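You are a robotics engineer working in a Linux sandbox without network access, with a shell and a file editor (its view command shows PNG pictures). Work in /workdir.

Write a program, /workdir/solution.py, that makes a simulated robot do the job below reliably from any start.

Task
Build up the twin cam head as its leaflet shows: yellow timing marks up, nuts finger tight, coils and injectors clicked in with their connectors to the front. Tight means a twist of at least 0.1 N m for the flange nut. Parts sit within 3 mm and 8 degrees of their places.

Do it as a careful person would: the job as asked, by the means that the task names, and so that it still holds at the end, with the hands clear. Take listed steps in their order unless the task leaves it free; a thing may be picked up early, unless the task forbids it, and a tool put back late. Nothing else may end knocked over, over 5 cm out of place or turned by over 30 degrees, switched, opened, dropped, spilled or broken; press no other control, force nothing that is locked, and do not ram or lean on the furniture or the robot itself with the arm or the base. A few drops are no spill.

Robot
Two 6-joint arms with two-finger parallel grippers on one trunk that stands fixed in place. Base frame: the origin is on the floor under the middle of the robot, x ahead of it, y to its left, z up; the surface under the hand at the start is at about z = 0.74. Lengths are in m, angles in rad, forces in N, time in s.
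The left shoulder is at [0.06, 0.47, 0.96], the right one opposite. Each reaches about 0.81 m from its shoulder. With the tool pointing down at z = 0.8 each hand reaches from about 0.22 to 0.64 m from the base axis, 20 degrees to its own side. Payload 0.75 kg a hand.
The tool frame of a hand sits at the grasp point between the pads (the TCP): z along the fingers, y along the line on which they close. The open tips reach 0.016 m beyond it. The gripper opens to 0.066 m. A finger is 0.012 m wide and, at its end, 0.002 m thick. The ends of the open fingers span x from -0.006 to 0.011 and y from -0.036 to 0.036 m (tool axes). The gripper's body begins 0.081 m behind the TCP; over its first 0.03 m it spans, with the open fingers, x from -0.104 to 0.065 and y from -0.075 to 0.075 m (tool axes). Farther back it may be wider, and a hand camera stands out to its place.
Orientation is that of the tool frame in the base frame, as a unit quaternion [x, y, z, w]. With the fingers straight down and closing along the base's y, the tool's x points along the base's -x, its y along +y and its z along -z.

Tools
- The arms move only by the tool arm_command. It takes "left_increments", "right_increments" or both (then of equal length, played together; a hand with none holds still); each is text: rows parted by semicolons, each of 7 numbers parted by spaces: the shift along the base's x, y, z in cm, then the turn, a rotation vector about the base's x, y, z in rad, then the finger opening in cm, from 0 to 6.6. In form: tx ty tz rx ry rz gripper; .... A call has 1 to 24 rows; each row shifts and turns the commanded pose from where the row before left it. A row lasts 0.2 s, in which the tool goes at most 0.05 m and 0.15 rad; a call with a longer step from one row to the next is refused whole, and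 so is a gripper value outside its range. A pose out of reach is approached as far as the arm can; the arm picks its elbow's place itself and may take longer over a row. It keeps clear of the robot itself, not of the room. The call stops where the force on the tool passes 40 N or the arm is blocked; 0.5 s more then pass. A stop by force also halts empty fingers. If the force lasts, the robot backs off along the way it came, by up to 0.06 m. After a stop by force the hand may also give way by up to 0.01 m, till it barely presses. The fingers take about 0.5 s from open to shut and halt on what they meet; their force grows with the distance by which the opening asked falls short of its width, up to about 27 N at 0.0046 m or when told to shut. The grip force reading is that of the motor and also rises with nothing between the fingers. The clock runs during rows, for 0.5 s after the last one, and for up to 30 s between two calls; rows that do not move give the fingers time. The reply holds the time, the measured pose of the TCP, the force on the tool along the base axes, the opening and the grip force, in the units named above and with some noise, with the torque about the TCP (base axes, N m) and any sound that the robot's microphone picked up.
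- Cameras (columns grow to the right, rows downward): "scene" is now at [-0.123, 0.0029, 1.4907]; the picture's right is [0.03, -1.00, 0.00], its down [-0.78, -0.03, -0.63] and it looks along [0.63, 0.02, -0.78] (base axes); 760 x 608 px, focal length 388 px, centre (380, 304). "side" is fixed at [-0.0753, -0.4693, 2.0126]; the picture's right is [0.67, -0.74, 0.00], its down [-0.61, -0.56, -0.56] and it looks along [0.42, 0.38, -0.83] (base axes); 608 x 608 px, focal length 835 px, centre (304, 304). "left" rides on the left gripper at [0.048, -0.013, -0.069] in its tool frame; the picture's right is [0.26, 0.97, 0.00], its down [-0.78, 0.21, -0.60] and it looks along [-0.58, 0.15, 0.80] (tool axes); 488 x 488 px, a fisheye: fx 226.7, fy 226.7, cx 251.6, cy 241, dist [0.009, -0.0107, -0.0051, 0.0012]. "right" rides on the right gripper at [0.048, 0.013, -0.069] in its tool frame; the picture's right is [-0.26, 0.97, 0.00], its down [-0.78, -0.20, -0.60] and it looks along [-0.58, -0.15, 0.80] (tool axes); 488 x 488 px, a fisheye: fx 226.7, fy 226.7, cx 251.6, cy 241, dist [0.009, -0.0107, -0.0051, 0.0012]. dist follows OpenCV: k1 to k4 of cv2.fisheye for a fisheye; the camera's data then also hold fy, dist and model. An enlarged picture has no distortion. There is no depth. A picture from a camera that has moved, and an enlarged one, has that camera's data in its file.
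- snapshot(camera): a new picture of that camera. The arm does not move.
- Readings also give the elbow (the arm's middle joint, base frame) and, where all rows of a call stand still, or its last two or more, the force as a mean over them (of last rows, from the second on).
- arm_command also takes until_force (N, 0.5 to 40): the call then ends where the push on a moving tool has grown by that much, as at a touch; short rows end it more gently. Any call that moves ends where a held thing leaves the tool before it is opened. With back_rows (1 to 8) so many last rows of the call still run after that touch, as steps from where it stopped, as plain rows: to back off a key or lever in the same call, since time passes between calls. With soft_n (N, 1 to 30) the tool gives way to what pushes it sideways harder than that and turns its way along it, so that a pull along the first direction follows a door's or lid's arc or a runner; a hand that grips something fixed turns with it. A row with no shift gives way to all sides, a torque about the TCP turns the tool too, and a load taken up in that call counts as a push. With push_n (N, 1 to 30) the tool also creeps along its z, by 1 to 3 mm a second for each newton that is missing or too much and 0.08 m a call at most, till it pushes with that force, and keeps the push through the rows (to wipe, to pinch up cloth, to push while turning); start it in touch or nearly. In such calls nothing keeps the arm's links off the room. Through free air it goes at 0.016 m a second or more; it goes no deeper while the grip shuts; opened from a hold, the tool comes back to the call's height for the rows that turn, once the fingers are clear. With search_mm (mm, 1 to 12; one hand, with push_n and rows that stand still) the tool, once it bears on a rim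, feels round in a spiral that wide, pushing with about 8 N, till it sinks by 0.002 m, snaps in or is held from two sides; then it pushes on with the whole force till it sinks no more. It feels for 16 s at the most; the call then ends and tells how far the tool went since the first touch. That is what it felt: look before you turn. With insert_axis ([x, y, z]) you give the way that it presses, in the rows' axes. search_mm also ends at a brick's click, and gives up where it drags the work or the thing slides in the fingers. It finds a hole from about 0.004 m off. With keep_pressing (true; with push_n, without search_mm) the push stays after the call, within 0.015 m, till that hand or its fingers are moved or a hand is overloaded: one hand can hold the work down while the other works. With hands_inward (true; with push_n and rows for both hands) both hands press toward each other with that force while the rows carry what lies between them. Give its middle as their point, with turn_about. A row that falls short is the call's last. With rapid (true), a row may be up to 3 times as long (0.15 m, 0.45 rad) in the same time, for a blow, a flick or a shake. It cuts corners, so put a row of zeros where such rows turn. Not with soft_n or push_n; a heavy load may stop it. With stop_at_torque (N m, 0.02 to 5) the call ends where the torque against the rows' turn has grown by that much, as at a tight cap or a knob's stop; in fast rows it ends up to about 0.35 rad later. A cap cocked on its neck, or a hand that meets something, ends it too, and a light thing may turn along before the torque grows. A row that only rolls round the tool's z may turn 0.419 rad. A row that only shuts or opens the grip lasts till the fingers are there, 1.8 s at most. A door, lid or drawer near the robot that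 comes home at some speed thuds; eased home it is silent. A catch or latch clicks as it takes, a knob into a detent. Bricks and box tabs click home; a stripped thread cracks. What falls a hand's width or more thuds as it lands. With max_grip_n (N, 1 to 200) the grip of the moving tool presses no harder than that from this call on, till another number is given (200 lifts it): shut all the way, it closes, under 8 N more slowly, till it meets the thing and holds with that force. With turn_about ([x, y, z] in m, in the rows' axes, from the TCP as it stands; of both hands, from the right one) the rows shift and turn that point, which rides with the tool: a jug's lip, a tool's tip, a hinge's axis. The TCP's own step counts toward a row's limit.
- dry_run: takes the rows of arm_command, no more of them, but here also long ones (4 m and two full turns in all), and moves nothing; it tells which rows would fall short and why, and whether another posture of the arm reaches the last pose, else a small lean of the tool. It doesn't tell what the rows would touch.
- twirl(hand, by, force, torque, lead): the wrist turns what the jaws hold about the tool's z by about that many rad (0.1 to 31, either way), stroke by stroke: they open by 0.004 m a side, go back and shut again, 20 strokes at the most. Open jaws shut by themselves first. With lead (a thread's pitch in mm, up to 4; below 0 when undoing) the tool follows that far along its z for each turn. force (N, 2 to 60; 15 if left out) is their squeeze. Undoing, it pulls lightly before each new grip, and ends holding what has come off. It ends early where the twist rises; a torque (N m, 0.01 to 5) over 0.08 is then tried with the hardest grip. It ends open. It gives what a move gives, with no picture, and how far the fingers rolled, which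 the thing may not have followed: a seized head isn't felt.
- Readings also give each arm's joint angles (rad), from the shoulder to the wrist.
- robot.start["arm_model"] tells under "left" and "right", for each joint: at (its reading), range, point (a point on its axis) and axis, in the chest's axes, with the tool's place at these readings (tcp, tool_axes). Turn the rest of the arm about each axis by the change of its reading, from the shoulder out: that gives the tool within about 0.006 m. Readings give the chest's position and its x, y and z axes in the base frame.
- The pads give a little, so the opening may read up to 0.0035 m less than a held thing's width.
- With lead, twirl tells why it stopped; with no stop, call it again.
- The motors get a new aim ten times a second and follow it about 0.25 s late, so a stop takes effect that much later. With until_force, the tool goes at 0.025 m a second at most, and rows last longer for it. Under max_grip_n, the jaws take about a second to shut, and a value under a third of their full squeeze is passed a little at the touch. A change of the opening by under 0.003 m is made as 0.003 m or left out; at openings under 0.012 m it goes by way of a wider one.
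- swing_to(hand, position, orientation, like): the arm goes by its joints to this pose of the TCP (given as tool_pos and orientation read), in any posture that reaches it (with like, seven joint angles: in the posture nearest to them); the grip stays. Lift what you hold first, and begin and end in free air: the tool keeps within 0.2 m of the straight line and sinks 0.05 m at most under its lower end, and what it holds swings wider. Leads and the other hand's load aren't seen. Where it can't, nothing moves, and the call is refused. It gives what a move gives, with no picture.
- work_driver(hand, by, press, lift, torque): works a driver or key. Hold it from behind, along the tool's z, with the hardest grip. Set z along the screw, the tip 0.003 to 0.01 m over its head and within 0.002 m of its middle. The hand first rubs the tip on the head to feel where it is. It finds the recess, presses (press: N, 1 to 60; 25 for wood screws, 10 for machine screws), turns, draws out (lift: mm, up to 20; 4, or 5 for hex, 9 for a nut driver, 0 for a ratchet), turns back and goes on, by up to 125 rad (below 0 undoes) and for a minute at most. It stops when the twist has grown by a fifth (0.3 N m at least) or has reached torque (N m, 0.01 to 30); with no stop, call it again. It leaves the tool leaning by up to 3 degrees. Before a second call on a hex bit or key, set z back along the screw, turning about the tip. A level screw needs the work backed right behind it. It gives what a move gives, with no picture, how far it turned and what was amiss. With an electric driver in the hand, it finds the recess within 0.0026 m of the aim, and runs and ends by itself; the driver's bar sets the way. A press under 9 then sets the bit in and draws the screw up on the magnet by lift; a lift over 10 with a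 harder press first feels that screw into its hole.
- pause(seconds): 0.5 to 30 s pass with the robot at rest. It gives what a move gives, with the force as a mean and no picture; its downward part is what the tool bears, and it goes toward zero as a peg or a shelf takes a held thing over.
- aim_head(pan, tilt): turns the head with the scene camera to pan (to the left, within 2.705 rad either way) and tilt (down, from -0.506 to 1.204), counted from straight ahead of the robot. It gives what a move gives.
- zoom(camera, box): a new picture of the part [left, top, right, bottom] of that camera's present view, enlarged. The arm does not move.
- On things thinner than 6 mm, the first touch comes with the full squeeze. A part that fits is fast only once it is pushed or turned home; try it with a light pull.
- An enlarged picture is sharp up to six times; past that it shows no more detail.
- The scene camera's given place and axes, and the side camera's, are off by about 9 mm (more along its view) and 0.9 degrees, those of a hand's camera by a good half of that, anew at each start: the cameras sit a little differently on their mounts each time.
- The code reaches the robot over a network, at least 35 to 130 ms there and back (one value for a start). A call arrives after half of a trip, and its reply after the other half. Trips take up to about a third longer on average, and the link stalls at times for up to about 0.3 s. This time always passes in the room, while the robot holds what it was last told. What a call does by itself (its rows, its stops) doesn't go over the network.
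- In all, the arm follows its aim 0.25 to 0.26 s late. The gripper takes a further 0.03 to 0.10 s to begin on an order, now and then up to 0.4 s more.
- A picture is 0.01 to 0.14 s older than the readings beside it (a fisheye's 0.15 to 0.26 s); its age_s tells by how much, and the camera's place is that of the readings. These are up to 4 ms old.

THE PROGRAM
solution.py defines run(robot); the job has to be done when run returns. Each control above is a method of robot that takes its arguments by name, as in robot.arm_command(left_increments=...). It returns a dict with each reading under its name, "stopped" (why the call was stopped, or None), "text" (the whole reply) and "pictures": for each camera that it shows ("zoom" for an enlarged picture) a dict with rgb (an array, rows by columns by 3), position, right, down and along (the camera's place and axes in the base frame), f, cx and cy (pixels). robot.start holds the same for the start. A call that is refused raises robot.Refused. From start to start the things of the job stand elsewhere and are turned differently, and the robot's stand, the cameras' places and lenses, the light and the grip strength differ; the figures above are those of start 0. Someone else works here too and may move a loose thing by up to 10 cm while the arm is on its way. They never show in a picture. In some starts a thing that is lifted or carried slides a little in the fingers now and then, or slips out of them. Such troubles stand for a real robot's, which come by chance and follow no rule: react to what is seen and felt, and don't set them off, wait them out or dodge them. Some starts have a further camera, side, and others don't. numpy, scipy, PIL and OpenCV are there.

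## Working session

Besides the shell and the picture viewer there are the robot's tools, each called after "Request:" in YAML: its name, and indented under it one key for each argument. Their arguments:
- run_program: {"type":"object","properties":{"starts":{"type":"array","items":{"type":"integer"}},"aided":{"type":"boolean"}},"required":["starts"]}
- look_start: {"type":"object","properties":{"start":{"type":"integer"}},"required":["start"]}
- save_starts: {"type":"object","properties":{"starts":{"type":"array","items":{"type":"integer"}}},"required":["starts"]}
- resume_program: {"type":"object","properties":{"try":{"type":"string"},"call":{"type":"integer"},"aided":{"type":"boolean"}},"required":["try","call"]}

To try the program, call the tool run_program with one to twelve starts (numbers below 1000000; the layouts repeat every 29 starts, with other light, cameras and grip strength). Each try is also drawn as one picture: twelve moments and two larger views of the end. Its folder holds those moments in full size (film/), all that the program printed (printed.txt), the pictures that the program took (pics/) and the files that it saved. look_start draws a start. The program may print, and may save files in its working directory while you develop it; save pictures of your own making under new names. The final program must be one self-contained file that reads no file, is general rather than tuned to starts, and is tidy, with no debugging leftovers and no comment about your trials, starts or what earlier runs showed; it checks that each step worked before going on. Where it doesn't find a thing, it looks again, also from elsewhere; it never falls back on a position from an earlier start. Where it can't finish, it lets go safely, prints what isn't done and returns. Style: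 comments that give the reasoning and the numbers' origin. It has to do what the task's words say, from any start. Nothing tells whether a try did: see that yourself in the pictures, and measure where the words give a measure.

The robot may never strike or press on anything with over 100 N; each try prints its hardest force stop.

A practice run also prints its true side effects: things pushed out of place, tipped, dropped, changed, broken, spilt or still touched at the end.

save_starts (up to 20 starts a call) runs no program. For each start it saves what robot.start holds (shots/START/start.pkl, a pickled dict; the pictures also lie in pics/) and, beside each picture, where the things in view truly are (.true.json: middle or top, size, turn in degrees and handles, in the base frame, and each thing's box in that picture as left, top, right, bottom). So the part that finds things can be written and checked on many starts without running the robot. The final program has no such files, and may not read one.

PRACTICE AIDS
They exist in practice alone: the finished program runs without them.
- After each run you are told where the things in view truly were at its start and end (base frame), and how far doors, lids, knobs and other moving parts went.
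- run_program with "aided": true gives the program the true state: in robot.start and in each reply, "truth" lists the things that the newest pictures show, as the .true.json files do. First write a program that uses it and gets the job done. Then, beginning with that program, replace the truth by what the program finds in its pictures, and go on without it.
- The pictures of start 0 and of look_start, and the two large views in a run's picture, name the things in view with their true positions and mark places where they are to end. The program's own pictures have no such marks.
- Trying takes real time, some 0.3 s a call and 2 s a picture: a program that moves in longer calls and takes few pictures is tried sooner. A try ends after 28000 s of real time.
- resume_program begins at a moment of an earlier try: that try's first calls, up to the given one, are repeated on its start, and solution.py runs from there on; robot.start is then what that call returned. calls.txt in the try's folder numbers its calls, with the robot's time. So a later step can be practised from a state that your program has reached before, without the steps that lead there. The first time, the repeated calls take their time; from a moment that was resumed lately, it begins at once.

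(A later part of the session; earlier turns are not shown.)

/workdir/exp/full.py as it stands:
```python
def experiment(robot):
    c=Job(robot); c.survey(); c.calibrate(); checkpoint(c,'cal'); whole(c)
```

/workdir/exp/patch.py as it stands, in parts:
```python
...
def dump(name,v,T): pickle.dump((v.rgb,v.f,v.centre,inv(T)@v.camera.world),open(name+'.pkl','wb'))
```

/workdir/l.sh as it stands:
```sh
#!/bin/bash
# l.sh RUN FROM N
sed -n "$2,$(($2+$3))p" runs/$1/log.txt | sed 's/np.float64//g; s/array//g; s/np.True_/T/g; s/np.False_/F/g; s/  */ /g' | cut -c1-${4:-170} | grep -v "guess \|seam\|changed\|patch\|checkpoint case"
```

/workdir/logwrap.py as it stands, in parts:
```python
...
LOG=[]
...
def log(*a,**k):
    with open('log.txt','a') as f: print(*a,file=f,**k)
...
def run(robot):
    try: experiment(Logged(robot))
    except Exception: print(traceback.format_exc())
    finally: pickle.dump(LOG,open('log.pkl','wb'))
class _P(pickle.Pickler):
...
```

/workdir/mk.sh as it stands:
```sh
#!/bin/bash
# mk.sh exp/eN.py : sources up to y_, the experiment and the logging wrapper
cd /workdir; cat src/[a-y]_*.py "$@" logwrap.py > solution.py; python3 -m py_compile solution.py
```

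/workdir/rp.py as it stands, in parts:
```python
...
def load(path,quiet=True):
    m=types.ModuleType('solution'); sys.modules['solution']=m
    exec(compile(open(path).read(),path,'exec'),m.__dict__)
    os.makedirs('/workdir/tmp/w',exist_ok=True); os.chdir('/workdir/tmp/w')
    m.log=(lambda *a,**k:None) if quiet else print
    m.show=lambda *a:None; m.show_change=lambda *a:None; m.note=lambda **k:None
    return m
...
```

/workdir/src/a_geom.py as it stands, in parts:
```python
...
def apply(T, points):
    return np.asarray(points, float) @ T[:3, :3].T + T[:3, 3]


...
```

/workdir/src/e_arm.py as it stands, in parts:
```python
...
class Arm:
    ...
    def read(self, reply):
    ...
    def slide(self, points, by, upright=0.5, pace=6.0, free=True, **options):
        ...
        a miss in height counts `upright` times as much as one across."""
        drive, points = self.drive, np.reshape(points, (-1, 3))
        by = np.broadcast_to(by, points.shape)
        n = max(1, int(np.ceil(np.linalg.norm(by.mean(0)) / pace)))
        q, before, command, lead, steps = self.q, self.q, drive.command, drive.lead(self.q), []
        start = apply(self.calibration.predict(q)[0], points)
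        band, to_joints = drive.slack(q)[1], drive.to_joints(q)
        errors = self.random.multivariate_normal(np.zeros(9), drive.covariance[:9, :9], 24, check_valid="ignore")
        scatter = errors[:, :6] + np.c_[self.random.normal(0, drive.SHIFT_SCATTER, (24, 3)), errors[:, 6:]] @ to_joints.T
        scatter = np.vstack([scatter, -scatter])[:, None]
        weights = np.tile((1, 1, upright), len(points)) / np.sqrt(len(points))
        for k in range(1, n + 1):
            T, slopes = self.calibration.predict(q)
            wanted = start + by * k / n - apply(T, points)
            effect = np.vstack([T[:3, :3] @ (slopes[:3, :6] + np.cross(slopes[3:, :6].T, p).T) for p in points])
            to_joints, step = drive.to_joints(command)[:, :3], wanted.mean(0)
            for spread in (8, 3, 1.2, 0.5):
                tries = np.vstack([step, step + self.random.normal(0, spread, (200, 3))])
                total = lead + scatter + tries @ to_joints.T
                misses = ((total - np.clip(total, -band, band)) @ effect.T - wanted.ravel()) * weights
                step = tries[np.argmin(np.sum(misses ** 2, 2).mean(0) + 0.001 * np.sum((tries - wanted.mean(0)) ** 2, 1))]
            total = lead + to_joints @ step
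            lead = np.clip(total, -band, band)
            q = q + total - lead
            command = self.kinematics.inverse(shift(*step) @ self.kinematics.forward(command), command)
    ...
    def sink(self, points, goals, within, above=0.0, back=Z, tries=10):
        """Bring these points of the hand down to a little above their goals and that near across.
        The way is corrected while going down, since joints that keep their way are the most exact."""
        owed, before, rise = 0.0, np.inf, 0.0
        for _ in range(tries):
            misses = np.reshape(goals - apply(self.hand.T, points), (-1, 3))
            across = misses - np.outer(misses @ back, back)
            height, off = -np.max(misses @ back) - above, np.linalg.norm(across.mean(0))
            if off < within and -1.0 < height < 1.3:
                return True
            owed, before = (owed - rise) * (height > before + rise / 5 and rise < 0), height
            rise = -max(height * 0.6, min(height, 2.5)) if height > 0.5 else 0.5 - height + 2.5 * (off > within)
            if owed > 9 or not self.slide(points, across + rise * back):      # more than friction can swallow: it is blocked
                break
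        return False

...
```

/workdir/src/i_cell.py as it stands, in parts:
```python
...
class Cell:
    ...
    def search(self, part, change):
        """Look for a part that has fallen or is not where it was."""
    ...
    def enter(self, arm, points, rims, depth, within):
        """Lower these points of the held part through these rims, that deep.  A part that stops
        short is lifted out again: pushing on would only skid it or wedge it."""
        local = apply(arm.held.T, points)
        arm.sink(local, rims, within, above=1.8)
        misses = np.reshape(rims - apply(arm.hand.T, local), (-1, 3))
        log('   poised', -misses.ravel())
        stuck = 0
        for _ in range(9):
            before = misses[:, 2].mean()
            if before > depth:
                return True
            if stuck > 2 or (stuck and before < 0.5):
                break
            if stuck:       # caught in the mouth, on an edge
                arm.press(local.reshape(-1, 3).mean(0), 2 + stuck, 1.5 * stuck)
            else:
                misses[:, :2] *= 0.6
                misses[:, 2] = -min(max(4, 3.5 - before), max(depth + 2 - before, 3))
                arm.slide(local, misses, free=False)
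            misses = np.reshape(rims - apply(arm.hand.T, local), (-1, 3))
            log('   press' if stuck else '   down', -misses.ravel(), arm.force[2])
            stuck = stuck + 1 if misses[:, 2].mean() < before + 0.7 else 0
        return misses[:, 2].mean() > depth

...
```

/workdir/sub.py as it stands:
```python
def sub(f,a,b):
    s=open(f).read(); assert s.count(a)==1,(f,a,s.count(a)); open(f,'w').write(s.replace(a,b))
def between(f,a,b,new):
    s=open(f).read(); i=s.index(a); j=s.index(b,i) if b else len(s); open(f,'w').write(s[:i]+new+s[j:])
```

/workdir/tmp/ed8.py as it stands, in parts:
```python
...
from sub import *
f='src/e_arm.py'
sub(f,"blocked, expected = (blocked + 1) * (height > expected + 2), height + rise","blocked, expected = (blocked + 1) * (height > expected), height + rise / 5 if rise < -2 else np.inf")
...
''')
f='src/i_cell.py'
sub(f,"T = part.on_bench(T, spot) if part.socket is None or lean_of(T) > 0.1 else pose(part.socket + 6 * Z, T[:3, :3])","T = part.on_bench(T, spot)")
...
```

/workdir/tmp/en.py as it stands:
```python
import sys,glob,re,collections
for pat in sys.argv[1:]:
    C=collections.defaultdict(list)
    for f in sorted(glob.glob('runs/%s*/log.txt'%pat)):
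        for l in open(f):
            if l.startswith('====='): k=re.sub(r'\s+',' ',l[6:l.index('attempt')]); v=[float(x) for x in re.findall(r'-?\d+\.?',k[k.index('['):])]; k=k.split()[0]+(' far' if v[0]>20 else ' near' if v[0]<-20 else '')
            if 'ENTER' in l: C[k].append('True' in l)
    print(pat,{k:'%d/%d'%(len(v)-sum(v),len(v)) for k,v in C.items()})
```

```bash
cd /workdir && ./l.sh 064_start89 471 8 150; ./l.sh 064_start89 499 22 150 | grep -v look; cat > tmp/s4.py <<'E'
import pickle,numpy as np,sys,re
np.set_printoptions(precision=1,suppress=True,linewidth=200)
for run,line in zip(sys.argv[1::2],sys.argv[2::2]):
    L=open('/workdir/runs/%s/log.txt'%run).read().split('\n')[int(line):]
    n1=int(next(re.search(r'call (\d+)',l).group(1) for l in L if 'call ' in l)); print('--',run,n1)
    for d in pickle.load(open('/workdir/runs/%s/log.pkl'%run,'rb')):
        n=d.get('notes',{})
        if n1-16<d['n']<n1-1 and n: print(d['n'],*n.get('slide',())[:3],np.round(n.get('surprise',0),1))
E
python3 tmp/s4.py 064_start99 30 064_start99 1016 064_start92 348 064_start100 281
```

```text
 down [ 0.33 -0.63 0.68] 3.4
 ENTER False [ 0.13 -0.49 0.68 -0.57 -0.43 -0.1 ] call 635
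 [v059] look nut marks 0.77 part 0.78 0.76 [ 0.62 -0.02 -2.09 -0.32 -2.17 0.45] hand [-0.05 0.04 0.14 0.02 -0.07 0.02]
 go miss [-1.26 -1.44 -2.1 -0.2 0.2 -0.16]
 poised [-0.8 0.47 19.92]
 down [ 4.14 -4.64 -0.86] 5.7
 down [ 3.89 -3.46 -0.86] 2.3
 go miss [-0.61 0.82 -0.92 0.12 0.16 0.01]
 poised [-0.93 -0.34 2.92]
 down [ 0.85 -1.94 -0.16] 1.7
 down [ 1.09 -1.08 -0.3 ] 0.8
 ENTER False [ 1.25 -1.2 -0.3 -0.64 -0.58 -0.49] call 684
 go miss [ 0.72 -0.23 0.02 0.26 -0.19 0.14]
 poised [-0.16 -0.51 1.72]
 down [-0.24 -0.75 1.67] 0.4
 ENTER False [-0.81 -0.34 1.67 -0.6 -0.56 -0.16] call 699
 go miss [ 0.98 -0.59 0.2 -0.22 -0.34 0.09]
 poised [ 1.6 -0.85 7.76]
 down [ 3.49 -2.38 -3.5 ] 2.4
 ENTER True [ 3.98 -2.73 -3.5 0.01 0.04 -0.57] call 715
-- 064_start99 53
38 [0.7 2. ]
41 [1.3 4. ]
44 [1.2 3. ]
48 [0.9 2. ]
49 [ 0.3  0.4 -7.7] [ 0.9 -0.5  0.8] [ 0.4 -0.3 -0.3] [0.4 2. ]
50 [-0.1  0.7 -7.6] [ 0.6 -0.2  0.5] [ 0.4 -0.1 -0.6] [0.4 4. ]
-- 064_start99 1390
1375 [4.8 4. ]
1378 [1.9 3. ]
1382 [5.7 6. ]
1383 [-0.5 -0.3 -8.8] [-0.8 -0.  -9.1] [ 0.3 -0.1 -9.5] [72.6  5. ]
1384 [-0.8 -0.2 -3.1] [-0.1 -0.2 -0.1] [-0.5  0.2 -0.3] [0.8 3. ]
1385 [-0.2 -0.4 -2.9] [-0.3 -0.3 -0.1] [-0.1  0.1 -0.1] [6.9 3. ]
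1386 [-0.2 -0.5 -2.8] [-0.  -0.1 -0. ] [0. 0. 0.] [1. 2.]
1387 [-0.2 -0.5 -2.8] [ 0.1 -0.1  0.1] [0. 0. 0.] [0.6 3. ]
-- 064_start92 471
458 [3.3 5. ]
461 [3.7 5. ]
462 [-0.8 -0.3 -8.2] [-0.6 -0.5 -7.9] [-0.4  0.7 -7.3] [82.2  5. ]
463 [-0.4 -1.  -3.8] [ 0.3  0.3 -0.2] [ 0.1  0.1 -0. ] [0.3 2. ]
464 [-0.5 -1.1 -3.8] [-0.8 -0.9 -2.5] [ 0.8  0.9 -0. ] [4.6 2. ]
465 [-1.3 -1.9 -3.8] [-1.6 -1.7 -3.2] [-0.5 -0.7 -2.1] [3.4 2. ]
466 [-0.9 -1.2 -2.5] [-0.7 -0.8 -0. ] [-1.4 -1.2 -0.1] [2.3 1. ]
467 [ 0.5 -0.  -2.5] [ 0.4  0.4 -0. ] [0.3 0.3 0. ] [0. 1.]
468 [ 0.2 -0.4 -2.5] [ 0.1  0.1 -0. ] [ 0.1  0.1 -0. ] [0. 0.]
-- 064_start100 391
378 [0.1 2. ]
381 [3.1 3. ]
382 [ 5.7 -1.1 -6.1] [ 5.8 -0.9 -6. ] [ 5.9 -1.  -6.2] [0.7 6. ]
383 [ 2.1 -0.1 -2.5] [ 2.   0.  -2.4] [ 2.5  0.4 -3.2] [3.9 4. ]
384 [ 1.  -0.5 -1. ] [ 0.5 -0.6 -1.2] [ 0.8  1.1 -1.3] [7.7 6. ]
385 [-1.8 -1.5  2.6] [-1.9 -1.5  3.1] [-3.4 -2.8  0.2] [13.5  4. ]
386 [3.5 1.3 0.1] [3.3 1.6 2.6] [2.5 2.4 2.2] [8.7 4. ]
387 [ 1.  -1.2 -2.1] [ 1.4 -1.  -2.7] [ 1.9  0.5 -1.7] [4.8 6. ]
388 [-2.8 -1.7  1.9] [-2.9 -1.7  1.8] [-3.2 -2.2  3.8] [18.9  5. ]
```

```bash
cd /workdir && python3 - <<'E'
from sub import *
sub('src/e_arm.py','''        scatter = errors[:, :6] + np.c_''','''        errors[:, :6] /= np.maximum(errors[:, :6].std(0) / 0.002, 1)     # in great doubt it would stay put, and never learn
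        scatter = errors[:, :6] + np.c_''')
sub('src/e_arm.py','for spread in (8, 3, 1.2, 0.5):','for spread in (16, 8, 3, 1.2, 0.5):')
between('src/e_arm.py','''        for _ in range(tries):
            misses = np.reshape(goals''','''            if owed > 9''','''        for k in range(tries):
            misses = np.reshape(goals - apply(self.hand.T, points), (-1, 3))
            across = misses - np.outer(misses @ back, back)
            height = -np.max(misses @ back) - above
            off = np.linalg.norm(across.mean(0)) > within * (1 + (k / tries) ** 2)
            if not off and -1.0 < height < 1.3:
                return True
            owed, before = (owed - rise) * (height > before + rise / 5 and rise < 0), height
            rise = -max(height * 0.6, min(height, 2.5)) if height > 0.5 else 0.5 - height + 2.5 * (off and k < tries - 2)
''')
sub('src/i_cell.py','''        stuck = 0
        for _ in range(9):
''','''        if misses[:, 2].max() < -6 or np.linalg.norm(misses[:, :2].mean(0)) > 2:
            return False
        stuck = 0
        for _ in range(9):
''')
sub('logwrap.py',"finally: pickle.dump(LOG,open('log.pkl','wb'))","finally: pickle.dump(LOG,open('log.pkl','wb')); import resource; u=resource.getrusage(0); log('PEAK MB',u.ru_maxrss//1024,'cpu',u.ru_utime)")
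E
grep -n "sink(" src/*.py | cut -c1-120; ./mk.sh exp/base.py exp/full.py; rm -f runs/0[0-5]*/ck_*.pkl; df -h . | tail -1
```

```text
src/e_arm.py:350:    def sink(self, points, goals, within, above=0.0, back=Z, tries=10):
src/i_cell.py:272:        arm.sink(np.zeros(3), goal[:3, 3], 1.3, back=unit(backed(goal, 1)[:3, 3] - goal[:3, 3]), tries
src/i_cell.py:364:        arm.sink(local, rims, within, above=1.8)
src/i_cell.py:414:        arm.sink(np.zeros(3), goal[:3, 3], 1.0, above=2)
src/j_job.py:180:            arm.sink(np.zeros(3), start[:3, 3], 1.3, back=unit(backed(start, 1)[:3, 3] - start[:3, 3]),
/dev/vda        252G   23G   59G  29% /
```

Request:
run_program:
  starts: [87,88,89,90,93,95,96,34,42]
  aided: true

```text
start 87: the program ran to its end; ended at 2653 s after 1491 calls; force stops 0; side effects: none; picture: runs/065_start87/film.png
truly, at the start (base frame, m): bucket tappet middle [0.525, 0.325, 0.755], turned -90.0 degrees; bucket tappet middle [0.525, 0.377, 0.755], turned -90.0 degrees; bucket tappet middle [0.525, 0.429, 0.755], turned -90.0 degrees; bucket tappet middle [0.525, 0.481, 0.755], turned -90.0 degrees; bucket tappet middle [0.581, 0.325, 0.755], turned -90.0 degrees; bucket tappet middle [0.581, 0.377, 0.755], turned -90.0 degrees; bucket tappet middle [0.581, 0.429, 0.755], turned -90.0 degrees; bucket tappet middle [0.581, 0.481, 0.755], turned -90.0 degrees; blue banded camshaft middle [0.619, -0.18, 0.773], turned -90.0 degrees; red banded camshaft middle [0.683, -0.18, 0.773], turned -90.0 degrees; bearing bridge middle [0.46, -0.063, 0.749], turned -8.0 degrees; bearing bridge middle [0.545, -0.1, 0.749], turned 2.0 degrees; flange nut middle [0.435, -0.249, 0.746], turned -79.0 degrees; flange nut middle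 [0.452, -0.297, 0.746], turned -50.0 degrees; flange nut middle [0.5, -0.233, 0.746], turned -56.0 degrees; flange nut middle [0.385, -0.308, 0.746], turned -127.0 degrees
truly, at the end (base frame, m): bucket tappet middle [0.55, 0.063, 0.823], turned -89.0 degrees; bucket tappet middle [0.55, 0.099, 0.823], turned -163.0 degrees; bucket tappet middle [0.55, 0.151, 0.823], turned 66.0 degrees; bucket tappet middle [0.55, 0.187, 0.823], turned -179.0 degrees; bucket tappet middle [0.64, 0.063, 0.823], turned -89.0 degrees; bucket tappet middle [0.64, 0.099, 0.823], turned -105.0 degrees; bucket tappet middle [0.64, 0.151, 0.823], turned -150.0 degrees; bucket tappet middle [0.64, 0.187, 0.823], turned -106.0 degrees; blue banded camshaft middle [0.55, 0.131, 0.85], turned -90.0 degrees; red banded camshaft middle [0.64, 0.13, 0.85], turned -90.0 degrees; bearing bridge middle [0.595, 0.03, 0.859], turned 90.0 degrees; bearing bridge middle [0.595, 0.22, 0.859], turned 90.0 degrees; flange nut middle [0.525, 0.03, 0.875], turned 90.0 degrees; flange nut middle [0.665, 0.22, 0.875], turned 51.0 degrees; flange nut middle [0.525, 0.22, 0.875], turned 105.0 degrees; flange nut middle [0.665, 0.03, 0.875], turned 48.0 degrees
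ALL DONE []

start 88: the program ran to its end; ended at 2527 s after 1453 calls; force stops 0; side effects: none; picture: runs/065_start88/film.png
truly, at the start (base frame, m): bucket tappet middle [0.525, 0.325, 0.755], turned -90.0 degrees; bucket tappet middle [0.525, 0.377, 0.755], turned -90.0 degrees; bucket tappet middle [0.525, 0.429, 0.755], turned -90.0 degrees; bucket tappet middle [0.525, 0.481, 0.755], turned -90.0 degrees; bucket tappet middle [0.581, 0.325, 0.755], turned -90.0 degrees; bucket tappet middle [0.581, 0.377, 0.755], turned -90.0 degrees; bucket tappet middle [0.581, 0.429, 0.755], turned -90.0 degrees; bucket tappet middle [0.581, 0.481, 0.755], turned -90.0 degrees; blue banded camshaft middle [0.619, -0.18, 0.773], turned -90.0 degrees; red banded camshaft middle [0.683, -0.18, 0.773], turned -90.0 degrees; bearing bridge middle [0.557, -0.137, 0.749], turned 0.0 degrees; bearing bridge middle [0.431, -0.155, 0.749], turned -35.0 degrees; flange nut middle [0.543, -0.243, 0.746], turned -82.0 degrees; flange nut middle [0.621, -0.342, 0.746], turned -93.0 degrees; flange nut middle [0.541, -0.296, 0.746], turned -98.0 degrees; flange nut middle [0.37, -0.285, 0.746], turned -67.0 degrees
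truly, at the end (base frame, m): bucket tappet middle [0.55, 0.063, 0.823], turned -85.0 degrees; bucket tappet middle [0.55, 0.099, 0.823], turned -165.0 degrees; bucket tappet middle [0.55, 0.151, 0.823], turned -120.0 degrees; bucket tappet middle [0.55, 0.187, 0.823], turned -164.0 degrees; bucket tappet middle [0.64, 0.063, 0.823], turned -90.0 degrees; bucket tappet middle [0.64, 0.099, 0.823], turned 180.0 degrees; bucket tappet middle [0.64, 0.151, 0.823], turned -150.0 degrees; bucket tappet middle [0.64, 0.187, 0.823], turned -120.0 degrees; blue banded camshaft middle [0.55, 0.13, 0.85], turned -90.0 degrees; red banded camshaft middle [0.64, 0.13, 0.85], turned -90.0 degrees; bearing bridge middle [0.595, 0.22, 0.859], turned 90.0 degrees; bearing bridge middle [0.596, 0.03, 0.859], turned 90.0 degrees; flange nut middle [0.665, 0.22, 0.875], turned 121.0 degrees; flange nut middle [0.525, 0.22, 0.875], turned 48.0 degrees; flange nut middle [0.525, 0.03, 0.875], turned -27.0 degrees; flange nut middle [0.665, 0.03, 0.875], turned 108.0 degrees
ALL DONE []

start 89: the program ran to its end; ended at 2502 s after 1383 calls; force stops 0; side effects: none; picture: runs/065_start89/film.png
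truly, at the start (base frame, m): bucket tappet middle [0.525, 0.325, 0.755], turned -90.0 degrees; bucket tappet middle [0.525, 0.377, 0.755], turned -90.0 degrees; bucket tappet middle [0.525, 0.429, 0.755], turned -90.0 degrees; bucket tappet middle [0.525, 0.481, 0.755], turned -90.0 degrees; bucket tappet middle [0.581, 0.325, 0.755], turned -90.0 degrees; bucket tappet middle [0.581, 0.377, 0.755], turned -90.0 degrees; bucket tappet middle [0.581, 0.429, 0.755], turned -90.0 degrees; bucket tappet middle [0.581, 0.481, 0.755], turned -90.0 degrees; blue banded camshaft middle [0.619, -0.18, 0.773], turned -90.0 degrees; red banded camshaft middle [0.683, -0.18, 0.773], turned -90.0 degrees; bearing bridge middle [0.434, -0.126, 0.749], turned 26.0 degrees; bearing bridge middle [0.553, -0.13, 0.749], turned 7.0 degrees; flange nut middle [0.509, -0.202, 0.746], turned -104.0 degrees; flange nut middle [0.456, -0.238, 0.746], turned -116.0 degrees; flange nut middle [0.411, -0.247, 0.746], turned -116.0 degrees; flange nut middle [0.391, -0.299, 0.746], turned -60.0 degrees
truly, at the end (base frame, m): bucket tappet middle [0.55, 0.063, 0.823], turned -89.0 degrees; bucket tappet middle [0.55, 0.099, 0.823], turned -164.0 degrees; bucket tappet middle [0.55, 0.151, 0.823], turned -121.0 degrees; bucket tappet middle [0.55, 0.187, 0.823], turned -167.0 degrees; bucket tappet middle [0.64, 0.063, 0.823], turned -90.0 degrees; bucket tappet middle [0.64, 0.099, 0.823], turned -103.0 degrees; bucket tappet middle [0.64, 0.151, 0.823], turned -74.0 degrees; bucket tappet middle [0.64, 0.187, 0.823], turned -106.0 degrees; blue banded camshaft middle [0.55, 0.131, 0.85], turned -90.0 degrees; red banded camshaft middle [0.64, 0.13, 0.85], turned -90.0 degrees; bearing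 bridge middle [0.595, 0.03, 0.859], turned 90.0 degrees; bearing bridge middle [0.595, 0.22, 0.859], turned 90.0 degrees; flange nut middle [0.525, 0.22, 0.875], turned -15.0 degrees; flange nut middle [0.665, 0.22, 0.875], turned 61.0 degrees; flange nut middle [0.525, 0.03, 0.875], turned 30.0 degrees; flange nut middle [0.665, 0.03, 0.875], turned 48.0 degrees
ALL DONE []

start 90: the program ran to its end; ended at 2675 s after 1513 calls; force stops 0; side effects: none; picture: runs/065_start90/film.png
truly, at the start (base frame, m): bucket tappet middle [0.525, 0.325, 0.755], turned -90.0 degrees; bucket tappet middle [0.525, 0.377, 0.755], turned -90.0 degrees; bucket tappet middle [0.525, 0.429, 0.755], turned -90.0 degrees; bucket tappet middle [0.525, 0.481, 0.755], turned -90.0 degrees; bucket tappet middle [0.581, 0.325, 0.755], turned -90.0 degrees; bucket tappet middle [0.581, 0.377, 0.755], turned -90.0 degrees; bucket tappet middle [0.581, 0.429, 0.755], turned -90.0 degrees; bucket tappet middle [0.581, 0.481, 0.755], turned -90.0 degrees; blue banded camshaft middle [0.619, -0.18, 0.773], turned -90.0 degrees; red banded camshaft middle [0.683, -0.18, 0.773], turned -90.0 degrees; bearing bridge middle [0.425, -0.143, 0.749], turned 4.0 degrees; bearing bridge middle [0.485, -0.119, 0.749], turned 3.0 degrees; flange nut middle [0.562, -0.177, 0.746], turned -108.0 degrees; flange nut middle [0.56, -0.288, 0.746], turned -100.0 degrees; flange nut middle [0.471, -0.276, 0.746], turned -98.0 degrees; flange nut middle [0.495, -0.321, 0.746], turned -88.0 degrees
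truly, at the end (base frame, m): bucket tappet middle [0.55, 0.063, 0.823], turned -169.0 degrees; bucket tappet middle [0.55, 0.099, 0.823], turned -91.0 degrees; bucket tappet middle [0.55, 0.151, 0.823], turned -121.0 degrees; bucket tappet middle [0.55, 0.187, 0.823], turned -165.0 degrees; bucket tappet middle [0.64, 0.063, 0.823], turned -90.0 degrees; bucket tappet middle [0.64, 0.099, 0.823], turned -104.0 degrees; bucket tappet middle [0.64, 0.151, 0.823], turned -151.0 degrees; bucket tappet middle [0.64, 0.187, 0.823], turned -105.0 degrees; blue banded camshaft middle [0.55, 0.129, 0.85], turned -90.0 degrees; red banded camshaft middle [0.64, 0.13, 0.85], turned -90.0 degrees; bearing bridge middle [0.596, 0.03, 0.859], turned 90.0 degrees; bearing bridge middle [0.595, 0.22, 0.859], turned 90.0 degrees; flange nut middle [0.525, 0.22, 0.875], turned -13.0 degrees; flange nut middle [0.665, 0.22, 0.875], turned 63.0 degrees; flange nut middle [0.665, 0.03, 0.875], turned 49.0 degrees; flange nut middle [0.525, 0.03, 0.875], turned 93.0 degrees
ALL DONE []

start 93: the program ran to its end; ended at 2534 s after 1433 calls; force stops 0; side effects: none; picture: runs/065_start93/film.png
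truly, at the start (base frame, m): bucket tappet middle [0.525, 0.325, 0.755], turned -90.0 degrees; bucket tappet middle [0.525, 0.377, 0.755], turned -90.0 degrees; bucket tappet middle [0.525, 0.429, 0.755], turned -90.0 degrees; bucket tappet middle [0.525, 0.481, 0.755], turned -90.0 degrees; bucket tappet middle [0.581, 0.325, 0.755], turned -90.0 degrees; bucket tappet middle [0.581, 0.377, 0.755], turned -90.0 degrees; bucket tappet middle [0.581, 0.429, 0.755], turned -90.0 degrees; bucket tappet middle [0.581, 0.481, 0.755], turned -90.0 degrees; blue banded camshaft middle [0.619, -0.18, 0.773], turned -90.0 degrees; red banded camshaft middle [0.683, -0.18, 0.773], turned -90.0 degrees; bearing bridge middle [0.452, -0.143, 0.749], turned -11.0 degrees; bearing bridge middle [0.552, -0.128, 0.749], turned -3.0 degrees; flange nut middle [0.552, -0.242, 0.746], turned -109.0 degrees; flange nut middle [0.508, -0.203, 0.746], turned -100.0 degrees; flange nut middle [0.41, -0.251, 0.746], turned -121.0 degrees; flange nut middle [0.559, -0.326, 0.746], turned -81.0 degrees
truly, at the end (base frame, m): bucket tappet middle [0.55, 0.063, 0.823], turned -89.0 degrees; bucket tappet middle [0.55, 0.099, 0.823], turned -165.0 degrees; bucket tappet middle [0.55, 0.151, 0.823], turned -119.0 degrees; bucket tappet middle [0.55, 0.187, 0.823], turned -179.0 degrees; bucket tappet middle [0.64, 0.063, 0.823], turned -90.0 degrees; bucket tappet middle [0.64, 0.099, 0.823], turned -179.0 degrees; bucket tappet middle [0.64, 0.151, 0.823], turned -77.0 degrees; bucket tappet middle [0.64, 0.187, 0.823], turned -120.0 degrees; blue banded camshaft middle [0.55, 0.13, 0.85], turned -90.0 degrees; red banded camshaft middle [0.64, 0.129, 0.85], turned -90.0 degrees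; bearing bridge middle [0.596, 0.03, 0.859], turned 90.0 degrees; bearing bridge middle [0.595, 0.22, 0.859], turned 90.0 degrees; flange nut middle [0.665, 0.22, 0.875], turned 64.0 degrees; flange nut middle [0.525, 0.03, 0.875], turned -86.0 degrees; flange nut middle [0.665, 0.03, 0.875], turned 42.0 degrees; flange nut middle [0.525, 0.22, 0.875], turned 49.0 degrees
ALL DONE []

start 95: the program ran to its end; ended at 2777 s after 1543 calls; force stops 0; side effects: none; picture: runs/065_start95/film.png
truly, at the start (base frame, m): bucket tappet middle [0.525, 0.325, 0.755], turned -90.0 degrees; bucket tappet middle [0.525, 0.377, 0.755], turned -90.0 degrees; bucket tappet middle [0.525, 0.429, 0.755], turned -90.0 degrees; bucket tappet middle [0.525, 0.481, 0.755], turned -90.0 degrees; bucket tappet middle [0.581, 0.325, 0.755], turned -90.0 degrees; bucket tappet middle [0.581, 0.377, 0.755], turned -90.0 degrees; bucket tappet middle [0.581, 0.429, 0.755], turned -90.0 degrees; bucket tappet middle [0.581, 0.481, 0.755], turned -90.0 degrees; blue banded camshaft middle [0.619, -0.18, 0.773], turned -90.0 degrees; red banded camshaft middle [0.683, -0.18, 0.773], turned -90.0 degrees; bearing bridge middle [0.555, -0.102, 0.749], turned 5.0 degrees; bearing bridge middle [0.445, -0.106, 0.749], turned -34.0 degrees; flange nut middle [0.489, -0.213, 0.746], turned -97.0 degrees; flange nut middle [0.561, -0.292, 0.746], turned -107.0 degrees; flange nut middle [0.408, -0.205, 0.746], turned -89.0 degrees; flange nut middle [0.494, -0.292, 0.746], turned -63.0 degrees
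truly, at the end (base frame, m): bucket tappet middle [0.55, 0.063, 0.823], turned -164.0 degrees; bucket tappet middle [0.55, 0.099, 0.823], turned -91.0 degrees; bucket tappet middle [0.55, 0.151, 0.823], turned -120.0 degrees; bucket tappet middle [0.55, 0.187, 0.823], turned -165.0 degrees; bucket tappet middle [0.64, 0.063, 0.823], turned -90.0 degrees; bucket tappet middle [0.64, 0.099, 0.823], turned -106.0 degrees; bucket tappet middle [0.64, 0.151, 0.823], turned -149.0 degrees; bucket tappet middle [0.64, 0.187, 0.823], turned -156.0 degrees; blue banded camshaft middle [0.55, 0.13, 0.85], turned -90.0 degrees; red banded camshaft middle [0.64, 0.13, 0.85], turned -90.0 degrees; bearing bridge middle [0.595, 0.22, 0.859], turned 90.0 degrees; bearing bridge middle [0.596, 0.03, 0.859], turned 90.0 degrees; flange nut middle [0.525, 0.03, 0.875], turned 33.0 degrees; flange nut middle [0.525, 0.22, 0.875], turned -16.0 degrees; flange nut middle [0.665, 0.03, 0.875], turned 50.0 degrees; flange nut middle [0.665, 0.22, 0.875], turned 122.0 degrees
ALL DONE []

start 96: the program ran to its end; ended at 2663 s after 1450 calls; force stops 1, the hardest at 40 N; side effects: none; picture: runs/065_start96/film.png
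truly, at the start (base frame, m): bucket tappet middle [0.525, 0.325, 0.755], turned -90.0 degrees; bucket tappet middle [0.525, 0.377, 0.755], turned -90.0 degrees; bucket tappet middle [0.525, 0.429, 0.755], turned -90.0 degrees; bucket tappet middle [0.525, 0.481, 0.755], turned -90.0 degrees; bucket tappet middle [0.581, 0.325, 0.755], turned -90.0 degrees; bucket tappet middle [0.581, 0.377, 0.755], turned -90.0 degrees; bucket tappet middle [0.581, 0.429, 0.755], turned -90.0 degrees; bucket tappet middle [0.581, 0.481, 0.755], turned -90.0 degrees; blue banded camshaft middle [0.619, -0.18, 0.773], turned -90.0 degrees; red banded camshaft middle [0.683, -0.18, 0.773], turned -90.0 degrees; bearing bridge middle [0.431, -0.138, 0.749], turned 8.0 degrees; bearing bridge middle [0.549, -0.109, 0.749], turned -4.0 degrees; flange nut middle [0.444, -0.254, 0.746], turned -87.0 degrees; flange nut middle [0.492, -0.218, 0.746], turned -100.0 degrees; flange nut middle [0.545, -0.265, 0.746], turned -77.0 degrees; flange nut middle [0.538, -0.338, 0.746], turned -63.0 degrees
truly, at the end (base frame, m): bucket tappet middle [0.55, 0.063, 0.823], turned -89.0 degrees; bucket tappet middle [0.55, 0.099, 0.823], turned -164.0 degrees; bucket tappet middle [0.55, 0.151, 0.823], turned -119.0 degrees; bucket tappet middle [0.55, 0.187, 0.823], turned -166.0 degrees; bucket tappet middle [0.64, 0.063, 0.823], turned -90.0 degrees; bucket tappet middle [0.64, 0.099, 0.823], turned -106.0 degrees; bucket tappet middle [0.64, 0.151, 0.823], turned -149.0 degrees; bucket tappet middle [0.64, 0.187, 0.823], turned -105.0 degrees; blue banded camshaft middle [0.55, 0.13, 0.85], turned -90.0 degrees; red banded camshaft middle [0.64, 0.131, 0.85], turned -90.0 degrees; bearing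 bridge middle [0.596, 0.03, 0.859], turned 90.0 degrees; bearing bridge middle [0.595, 0.22, 0.859], turned 90.0 degrees; flange nut middle [0.665, 0.03, 0.875], turned 109.0 degrees; flange nut middle [0.525, 0.03, 0.875], turned -86.0 degrees; flange nut middle [0.525, 0.22, 0.875], turned 49.0 degrees; flange nut middle [0.665, 0.22, 0.875], turned 121.0 degrees
ALL DONE []

start 34: the program ran to its end; ended at 3434 s after 1939 calls; force stops 1, the hardest at 40 N; side effects: none; picture: runs/065_start34/film.png
truly, at the start (base frame, m): bucket tappet middle [0.525, 0.325, 0.755], turned -90.0 degrees; bucket tappet middle [0.525, 0.377, 0.755], turned -90.0 degrees; bucket tappet middle [0.525, 0.429, 0.755], turned -90.0 degrees; bucket tappet middle [0.525, 0.481, 0.755], turned -90.0 degrees; bucket tappet middle [0.581, 0.325, 0.755], turned -90.0 degrees; bucket tappet middle [0.581, 0.377, 0.755], turned -90.0 degrees; bucket tappet middle [0.581, 0.429, 0.755], turned -90.0 degrees; bucket tappet middle [0.581, 0.481, 0.755], turned -90.0 degrees; blue banded camshaft middle [0.619, -0.18, 0.773], turned -90.0 degrees; red banded camshaft middle [0.683, -0.18, 0.773], turned -90.0 degrees; bearing bridge middle [0.45, -0.068, 0.749], turned 0.0 degrees; bearing bridge middle [0.516, -0.11, 0.749], turned -16.0 degrees; flange nut middle [0.553, -0.219, 0.746], turned -112.0 degrees; flange nut middle [0.507, -0.339, 0.746], turned -104.0 degrees; flange nut middle [0.41, -0.129, 0.746], turned -71.0 degrees; flange nut middle [0.501, -0.219, 0.746], turned -52.0 degrees
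truly, at the end (base frame, m): bucket tappet middle [0.55, 0.063, 0.823], turned -87.0 degrees; bucket tappet middle [0.55, 0.099, 0.823], turned -165.0 degrees; bucket tappet middle [0.55, 0.151, 0.823], turned -120.0 degrees; bucket tappet middle [0.55, 0.187, 0.823], turned -165.0 degrees; bucket tappet middle [0.64, 0.063, 0.823], turned -90.0 degrees; bucket tappet middle [0.64, 0.099, 0.823], turned 180.0 degrees; bucket tappet middle [0.64, 0.151, 0.823], turned -71.0 degrees; bucket tappet middle [0.64, 0.187, 0.823], turned -134.0 degrees; blue banded camshaft middle [0.55, 0.13, 0.85], turned -90.0 degrees; red banded camshaft middle [0.64, 0.13, 0.85], turned -90.0 degrees; bearing bridge middle [0.595, 0.03, 0.859], turned 90.0 degrees; bearing bridge middle [0.595, 0.22, 0.859], turned 90.0 degrees; flange nut middle [0.525, 0.22, 0.875], turned -17.0 degrees; flange nut middle [0.665, 0.22, 0.875], turned 65.0 degrees; flange nut middle [0.665, 0.03, 0.875], turned 110.0 degrees; flange nut middle [0.525, 0.03, 0.875], turned -25.0 degrees
ALL DONE []

start 42: the program ran to its end; ended at 2802 s after 1485 calls; force stops 0; side effects: none; picture: runs/065_start42/film.png
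truly, at the start (base frame, m): bucket tappet middle [0.525, 0.325, 0.755], turned -90.0 degrees; bucket tappet middle [0.525, 0.377, 0.755], turned -90.0 degrees; bucket tappet middle [0.525, 0.429, 0.755], turned -90.0 degrees; bucket tappet middle [0.525, 0.481, 0.755], turned -90.0 degrees; bucket tappet middle [0.581, 0.325, 0.755], turned -90.0 degrees; bucket tappet middle [0.581, 0.377, 0.755], turned -90.0 degrees; bucket tappet middle [0.581, 0.429, 0.755], turned -90.0 degrees; bucket tappet middle [0.581, 0.481, 0.755], turned -90.0 degrees; blue banded camshaft middle [0.619, -0.18, 0.773], turned -90.0 degrees; red banded camshaft middle [0.683, -0.18, 0.773], turned -90.0 degrees; bearing bridge middle [0.552, -0.147, 0.749], turned -6.0 degrees; bearing bridge middle [0.457, -0.151, 0.749], turned -27.0 degrees; flange nut middle [0.544, -0.257, 0.746], turned -103.0 degrees; flange nut middle [0.557, -0.294, 0.746], turned -97.0 degrees; flange nut middle [0.47, -0.274, 0.746], turned -99.0 degrees; flange nut middle [0.509, -0.294, 0.746], turned -98.0 degrees
truly, at the end (base frame, m): bucket tappet middle [0.55, 0.063, 0.823], turned -88.0 degrees; bucket tappet middle [0.55, 0.099, 0.823], turned -165.0 degrees; bucket tappet middle [0.55, 0.151, 0.823], turned -121.0 degrees; bucket tappet middle [0.55, 0.187, 0.823], turned -165.0 degrees; bucket tappet middle [0.64, 0.063, 0.823], turned -90.0 degrees; bucket tappet middle [0.64, 0.099, 0.823], turned -180.0 degrees; bucket tappet middle [0.64, 0.151, 0.823], turned -74.0 degrees; bucket tappet middle [0.64, 0.187, 0.823], turned -120.0 degrees; blue banded camshaft middle [0.55, 0.13, 0.85], turned -90.0 degrees; red banded camshaft middle [0.64, 0.13, 0.85], turned -90.0 degrees; bearing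 bridge middle [0.595, 0.22, 0.859], turned 90.0 degrees; bearing bridge middle [0.595, 0.03, 0.859], turned -90.0 degrees; flange nut middle [0.665, 0.22, 0.875], turned 64.0 degrees; flange nut middle [0.525, 0.22, 0.875], turned 52.0 degrees; flange nut middle [0.665, 0.03, 0.875], turned 51.0 degrees; flange nut middle [0.525, 0.03, 0.875], turned -26.0 degrees
ALL DONE []
```

```bash
cd /workdir && df -h . | tail -1 && ls && wc -l src/*.py && cat mk.sh && grep -n "TROUBLE\|STOPPED\|PEAK" runs/065_*/log.txt | cut -c1-200 | head -60
```

```text
/dev/vda        252G   31G   51G  39% /
__pycache__
an1.py
an10.py
an11.py
an12.py
an13.py
an14.py
an15.py
an2.py
an3.py
an4.py
an5.py
an6.py
an7.py
an8.py
an9.py
ansl.py
calls.py
cases
dev.py
dumpcases.py
ep.py
evlook.py
exp
f.sh
fitnut.py
l.sh
lg.sh
lg2.sh
lg3.sh
lib0.py
logwrap.py
m0.py
m1.py
m2.py
m3.py
m4.py
m5.py
m6.py
m7.py
m8.py
m9.py
mk.sh
montage.py
mos.py
nutend.py
old
pics
pm.py
replay.py
rp.py
runs
s1.py
s2.py
s3.py
shots
solution.py
src
st.py
st1.py
st2.py
start0
sub.py
t1.py
t2.py
t3.py
t4.py
t5.py
tmp
    92 src/a_geom.py
   364 src/b_vision.py
   199 src/c_shapes.py
    58 src/d_kin.py
   421 src/e_arm.py
    57 src/f_look.py
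   106 src/g_plan.py
   122 src/g_survey.py
    85 src/g_tumble.py
   215 src/h_parts.py
   449 src/i_cell.py
   325 src/j_job.py
    18 src/z_run.py
  2511 total
#!/bin/bash
# mk.sh exp/eN.py : sources up to y_, the experiment and the logging wrapper
cd /workdir; cat src/[a-y]_*.py "$@" logwrap.py > solution.py; python3 -m py_compile solution.py
runs/065_start34/log.txt:289:TROUBLE the camshaft slipped out of the fingers ('v035', array([342.,   0., 767.]), [(array([281.,   2., 761.]), 129, -80.0), (array([550., 131., 850.]), 1, -90.0)])
runs/065_start34/log.txt:305:TROUBLE the fingers do not get to the camshaft ('v039', array([268.,  -4., 754.]), [(array([270.,   0., 761.]), 159, -78.0), (array([550., 131., 850.]), 1, -90.0)])
runs/065_start34/log.txt:325:TROUBLE the fingers do not get to the camshaft ('v043', array([268.,  -3., 753.]), [(array([270.,   0., 761.]), 159, -78.0), (array([550., 131., 850.]), 1, -90.0)])
runs/065_start34/log.txt:346:TROUBLE the fingers do not get to the camshaft ('v048', array([268.,  -4., 753.]), [(array([270.,   0., 761.]), 159, -78.0), (array([550., 131., 850.]), 1, -90.0)])
runs/065_start34/log.txt:362:TROUBLE the fingers do not get to the camshaft ('v052', array([268.,  -4., 754.]), [(array([270.,   0., 761.]), 159, -78.0), (array([550., 131., 850.]), 1, -90.0)])
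runs/065_start34/log.txt:394:TROUBLE the left arm does not reach [344. 407. 855.] ('v059', array([383., 338., 756.]), [(array([389., 343., 760.]), 124, -68.0), (array([550., 131., 850.]), 1, -90.0)])
runs/065_start34/log.txt:406:TROUBLE the left arm does not reach [350. 395. 840.] ('v062', array([383., 338., 756.]), [(array([389., 343., 760.]), 124, -68.0), (array([550., 131., 850.]), 1, -90.0)])
runs/065_start34/log.txt:418:TROUBLE the left arm does not reach [350. 395. 839.] ('v065', array([383., 338., 756.]), [(array([389., 343., 760.]), 124, -68.0), (array([550., 131., 850.]), 1, -90.0)])
runs/065_start34/log.txt:545:TROUBLE the fingers do not get to the bridge ('v088', array([348.,   1., 757.]), [(array([344.,  -1., 749.]), 0, 61.0), (array([ 516., -110.,  749.]), 0, -16.0)])
runs/065_start34/log.txt:596:TROUBLE the bridge is not where it was ('v097', array([ 515., -111.,  749.]), [(array([ 455., -132.,  749.]), 0, -17.0), (array([595.,  30., 859.]), 0, 90.0)])
runs/065_start34/log.txt:950:TROUBLE the nut is not on its stud ('v153', array([667., 222., 895.]), [(array([661., 224., 898.]), 2, 64.0), (array([665.,  30., 875.]), 0, 110.0)])
runs/065_start34/log.txt:965:TROUBLE the nut is not on its stud ('v156', array([666., 219., 893.]), [(array([661., 222., 896.]), 2, 63.0), (array([665.,  30., 875.]), 0, 110.0)])
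runs/065_start34/log.txt:1247:TROUBLE the injector does not go in ('v204', array([487.,  81., 849.]), [])
runs/065_start34/log.txt:1387:   STOPPED stopped in row 4 (left hand): the force on the tool passed its limit at 40 N (the readings are from after the stop); the commanded pose is now the measured one
runs/065_start34/log.txt:1393:PEAK MB 262 cpu 392.983014
runs/065_start42/log.txt:332:TROUBLE the bridge is not where it was ('v043', array([341.,   4., 749.]), [(array([286., -57., 749.]), 0, 66.0), (array([ 552., -147.,  749.]), 0, -6.0)])
runs/065_start42/log.txt:995:PEAK MB 246 cpu 218.497563
runs/065_start87/log.txt:177:TROUBLE the tappet slipped out of the fingers ('v021', array([525., 429., 755.]), [(array([507., 418., 761.]), 90, -57.0), (array([525., 481., 755.]), 0, -90.0)])
runs/065_start87/log.txt:690:TROUBLE something is in the way of the nut ('v103', array([351.,   7., 756.]), [(array([352.,   7., 756.]), 2, 59.0), (array([525.,  30., 875.]), 0, 90.0)])
runs/065_start87/log.txt:1011:PEAK MB 248 cpu 207.307719
runs/065_start88/log.txt:965:PEAK MB 247 cpu 191.449572
runs/065_start89/log.txt:479:TROUBLE the fingers missed the nut ('v059', array([665.,  30., 878.]), [(array([665.,  30., 878.]), 0, 170.0), (array([ 509., -202.,  746.]), 0, -104.0)])
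runs/065_start89/log.txt:504:TROUBLE the fingers missed the nut ('v063', array([665.,  30., 875.]), [(array([665.,  30., 875.]), 0, 154.0), (array([ 509., -202.,  746.]), 0, -104.0)])
runs/065_start89/log.txt:970:PEAK MB 249 cpu 192.494593
runs/065_start90/log.txt:460:TROUBLE the fingers missed the nut ('v059', array([665.,  30., 882.]), [(array([665.,  30., 882.]), 0, -14.0), (array([ 562., -177.,  746.]), 0, -108.0)])
runs/065_start90/log.txt:598:TROUBLE the nut is not where it was ('v079', array([ 495., -322.,  746.]), [(array([ 439., -304.,  746.]), 0, -88.0), (array([ 560., -288.,  746.]), 0, -100.0)])
runs/065_start90/log.txt:1081:PEAK MB 253 cpu 204.16343
runs/065_start93/log.txt:465:TROUBLE the nut is not where it was ('v055', array([ 410., -251.,  747.]), [(array([ 358., -215.,  746.]), 0, -126.0), (array([ 508., -203.,  746.]), 0, -100.0)])
runs/065_start93/log.txt:741:TROUBLE the nut is not where it was ('v095', array([350.,   2., 747.]), [(array([335.,   0., 746.]), 0, 0.0), (array([525.,  30., 875.]), 0, -86.0)])
runs/065_start93/log.txt:762:TROUBLE the fingers do not get to the nut ('v100', array([351.,   4., 748.]), [(array([335.,   0., 746.]), 0, 0.0), (array([525.,  30., 875.]), 0, -86.0)])
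runs/065_start93/log.txt:1098:PEAK MB 249 cpu 209.289067
runs/065_start95/log.txt:136:TROUBLE the tappet slipped out of the fingers ('v013', array([581., 481., 755.]), [(array([525., 481., 755.]), 0, -90.0), (array([525., 429., 755.]), 0, -90.0)])
runs/065_start95/log.txt:1106:PEAK MB 248 cpu 241.886588
runs/065_start96/log.txt:450:   STOPPED stopped in row 3 (left hand): the force on the tool passed its limit at 40 N (the readings are from after the stop); the commanded pose is now the measured one 
runs/065_start96/log.txt:1009:PEAK MB 247 cpu 195.870751
```

```bash
cd /workdir && python3 tmp/en.py 065 | tail -20; rm -rf runs/065_*/pics; df -h . | tail -1
```

```text
065 {'fit_tappet far': '6/42', 'fit_tappet near': '1/37', 'fit_bridge': '6/24', 'fit_nut far': '2/22', 'fit_nut near': '0/18', 'click_in near': '8/26', 'click_in': '2/20'}
/dev/vda        252G   30G   52G  37% /
```

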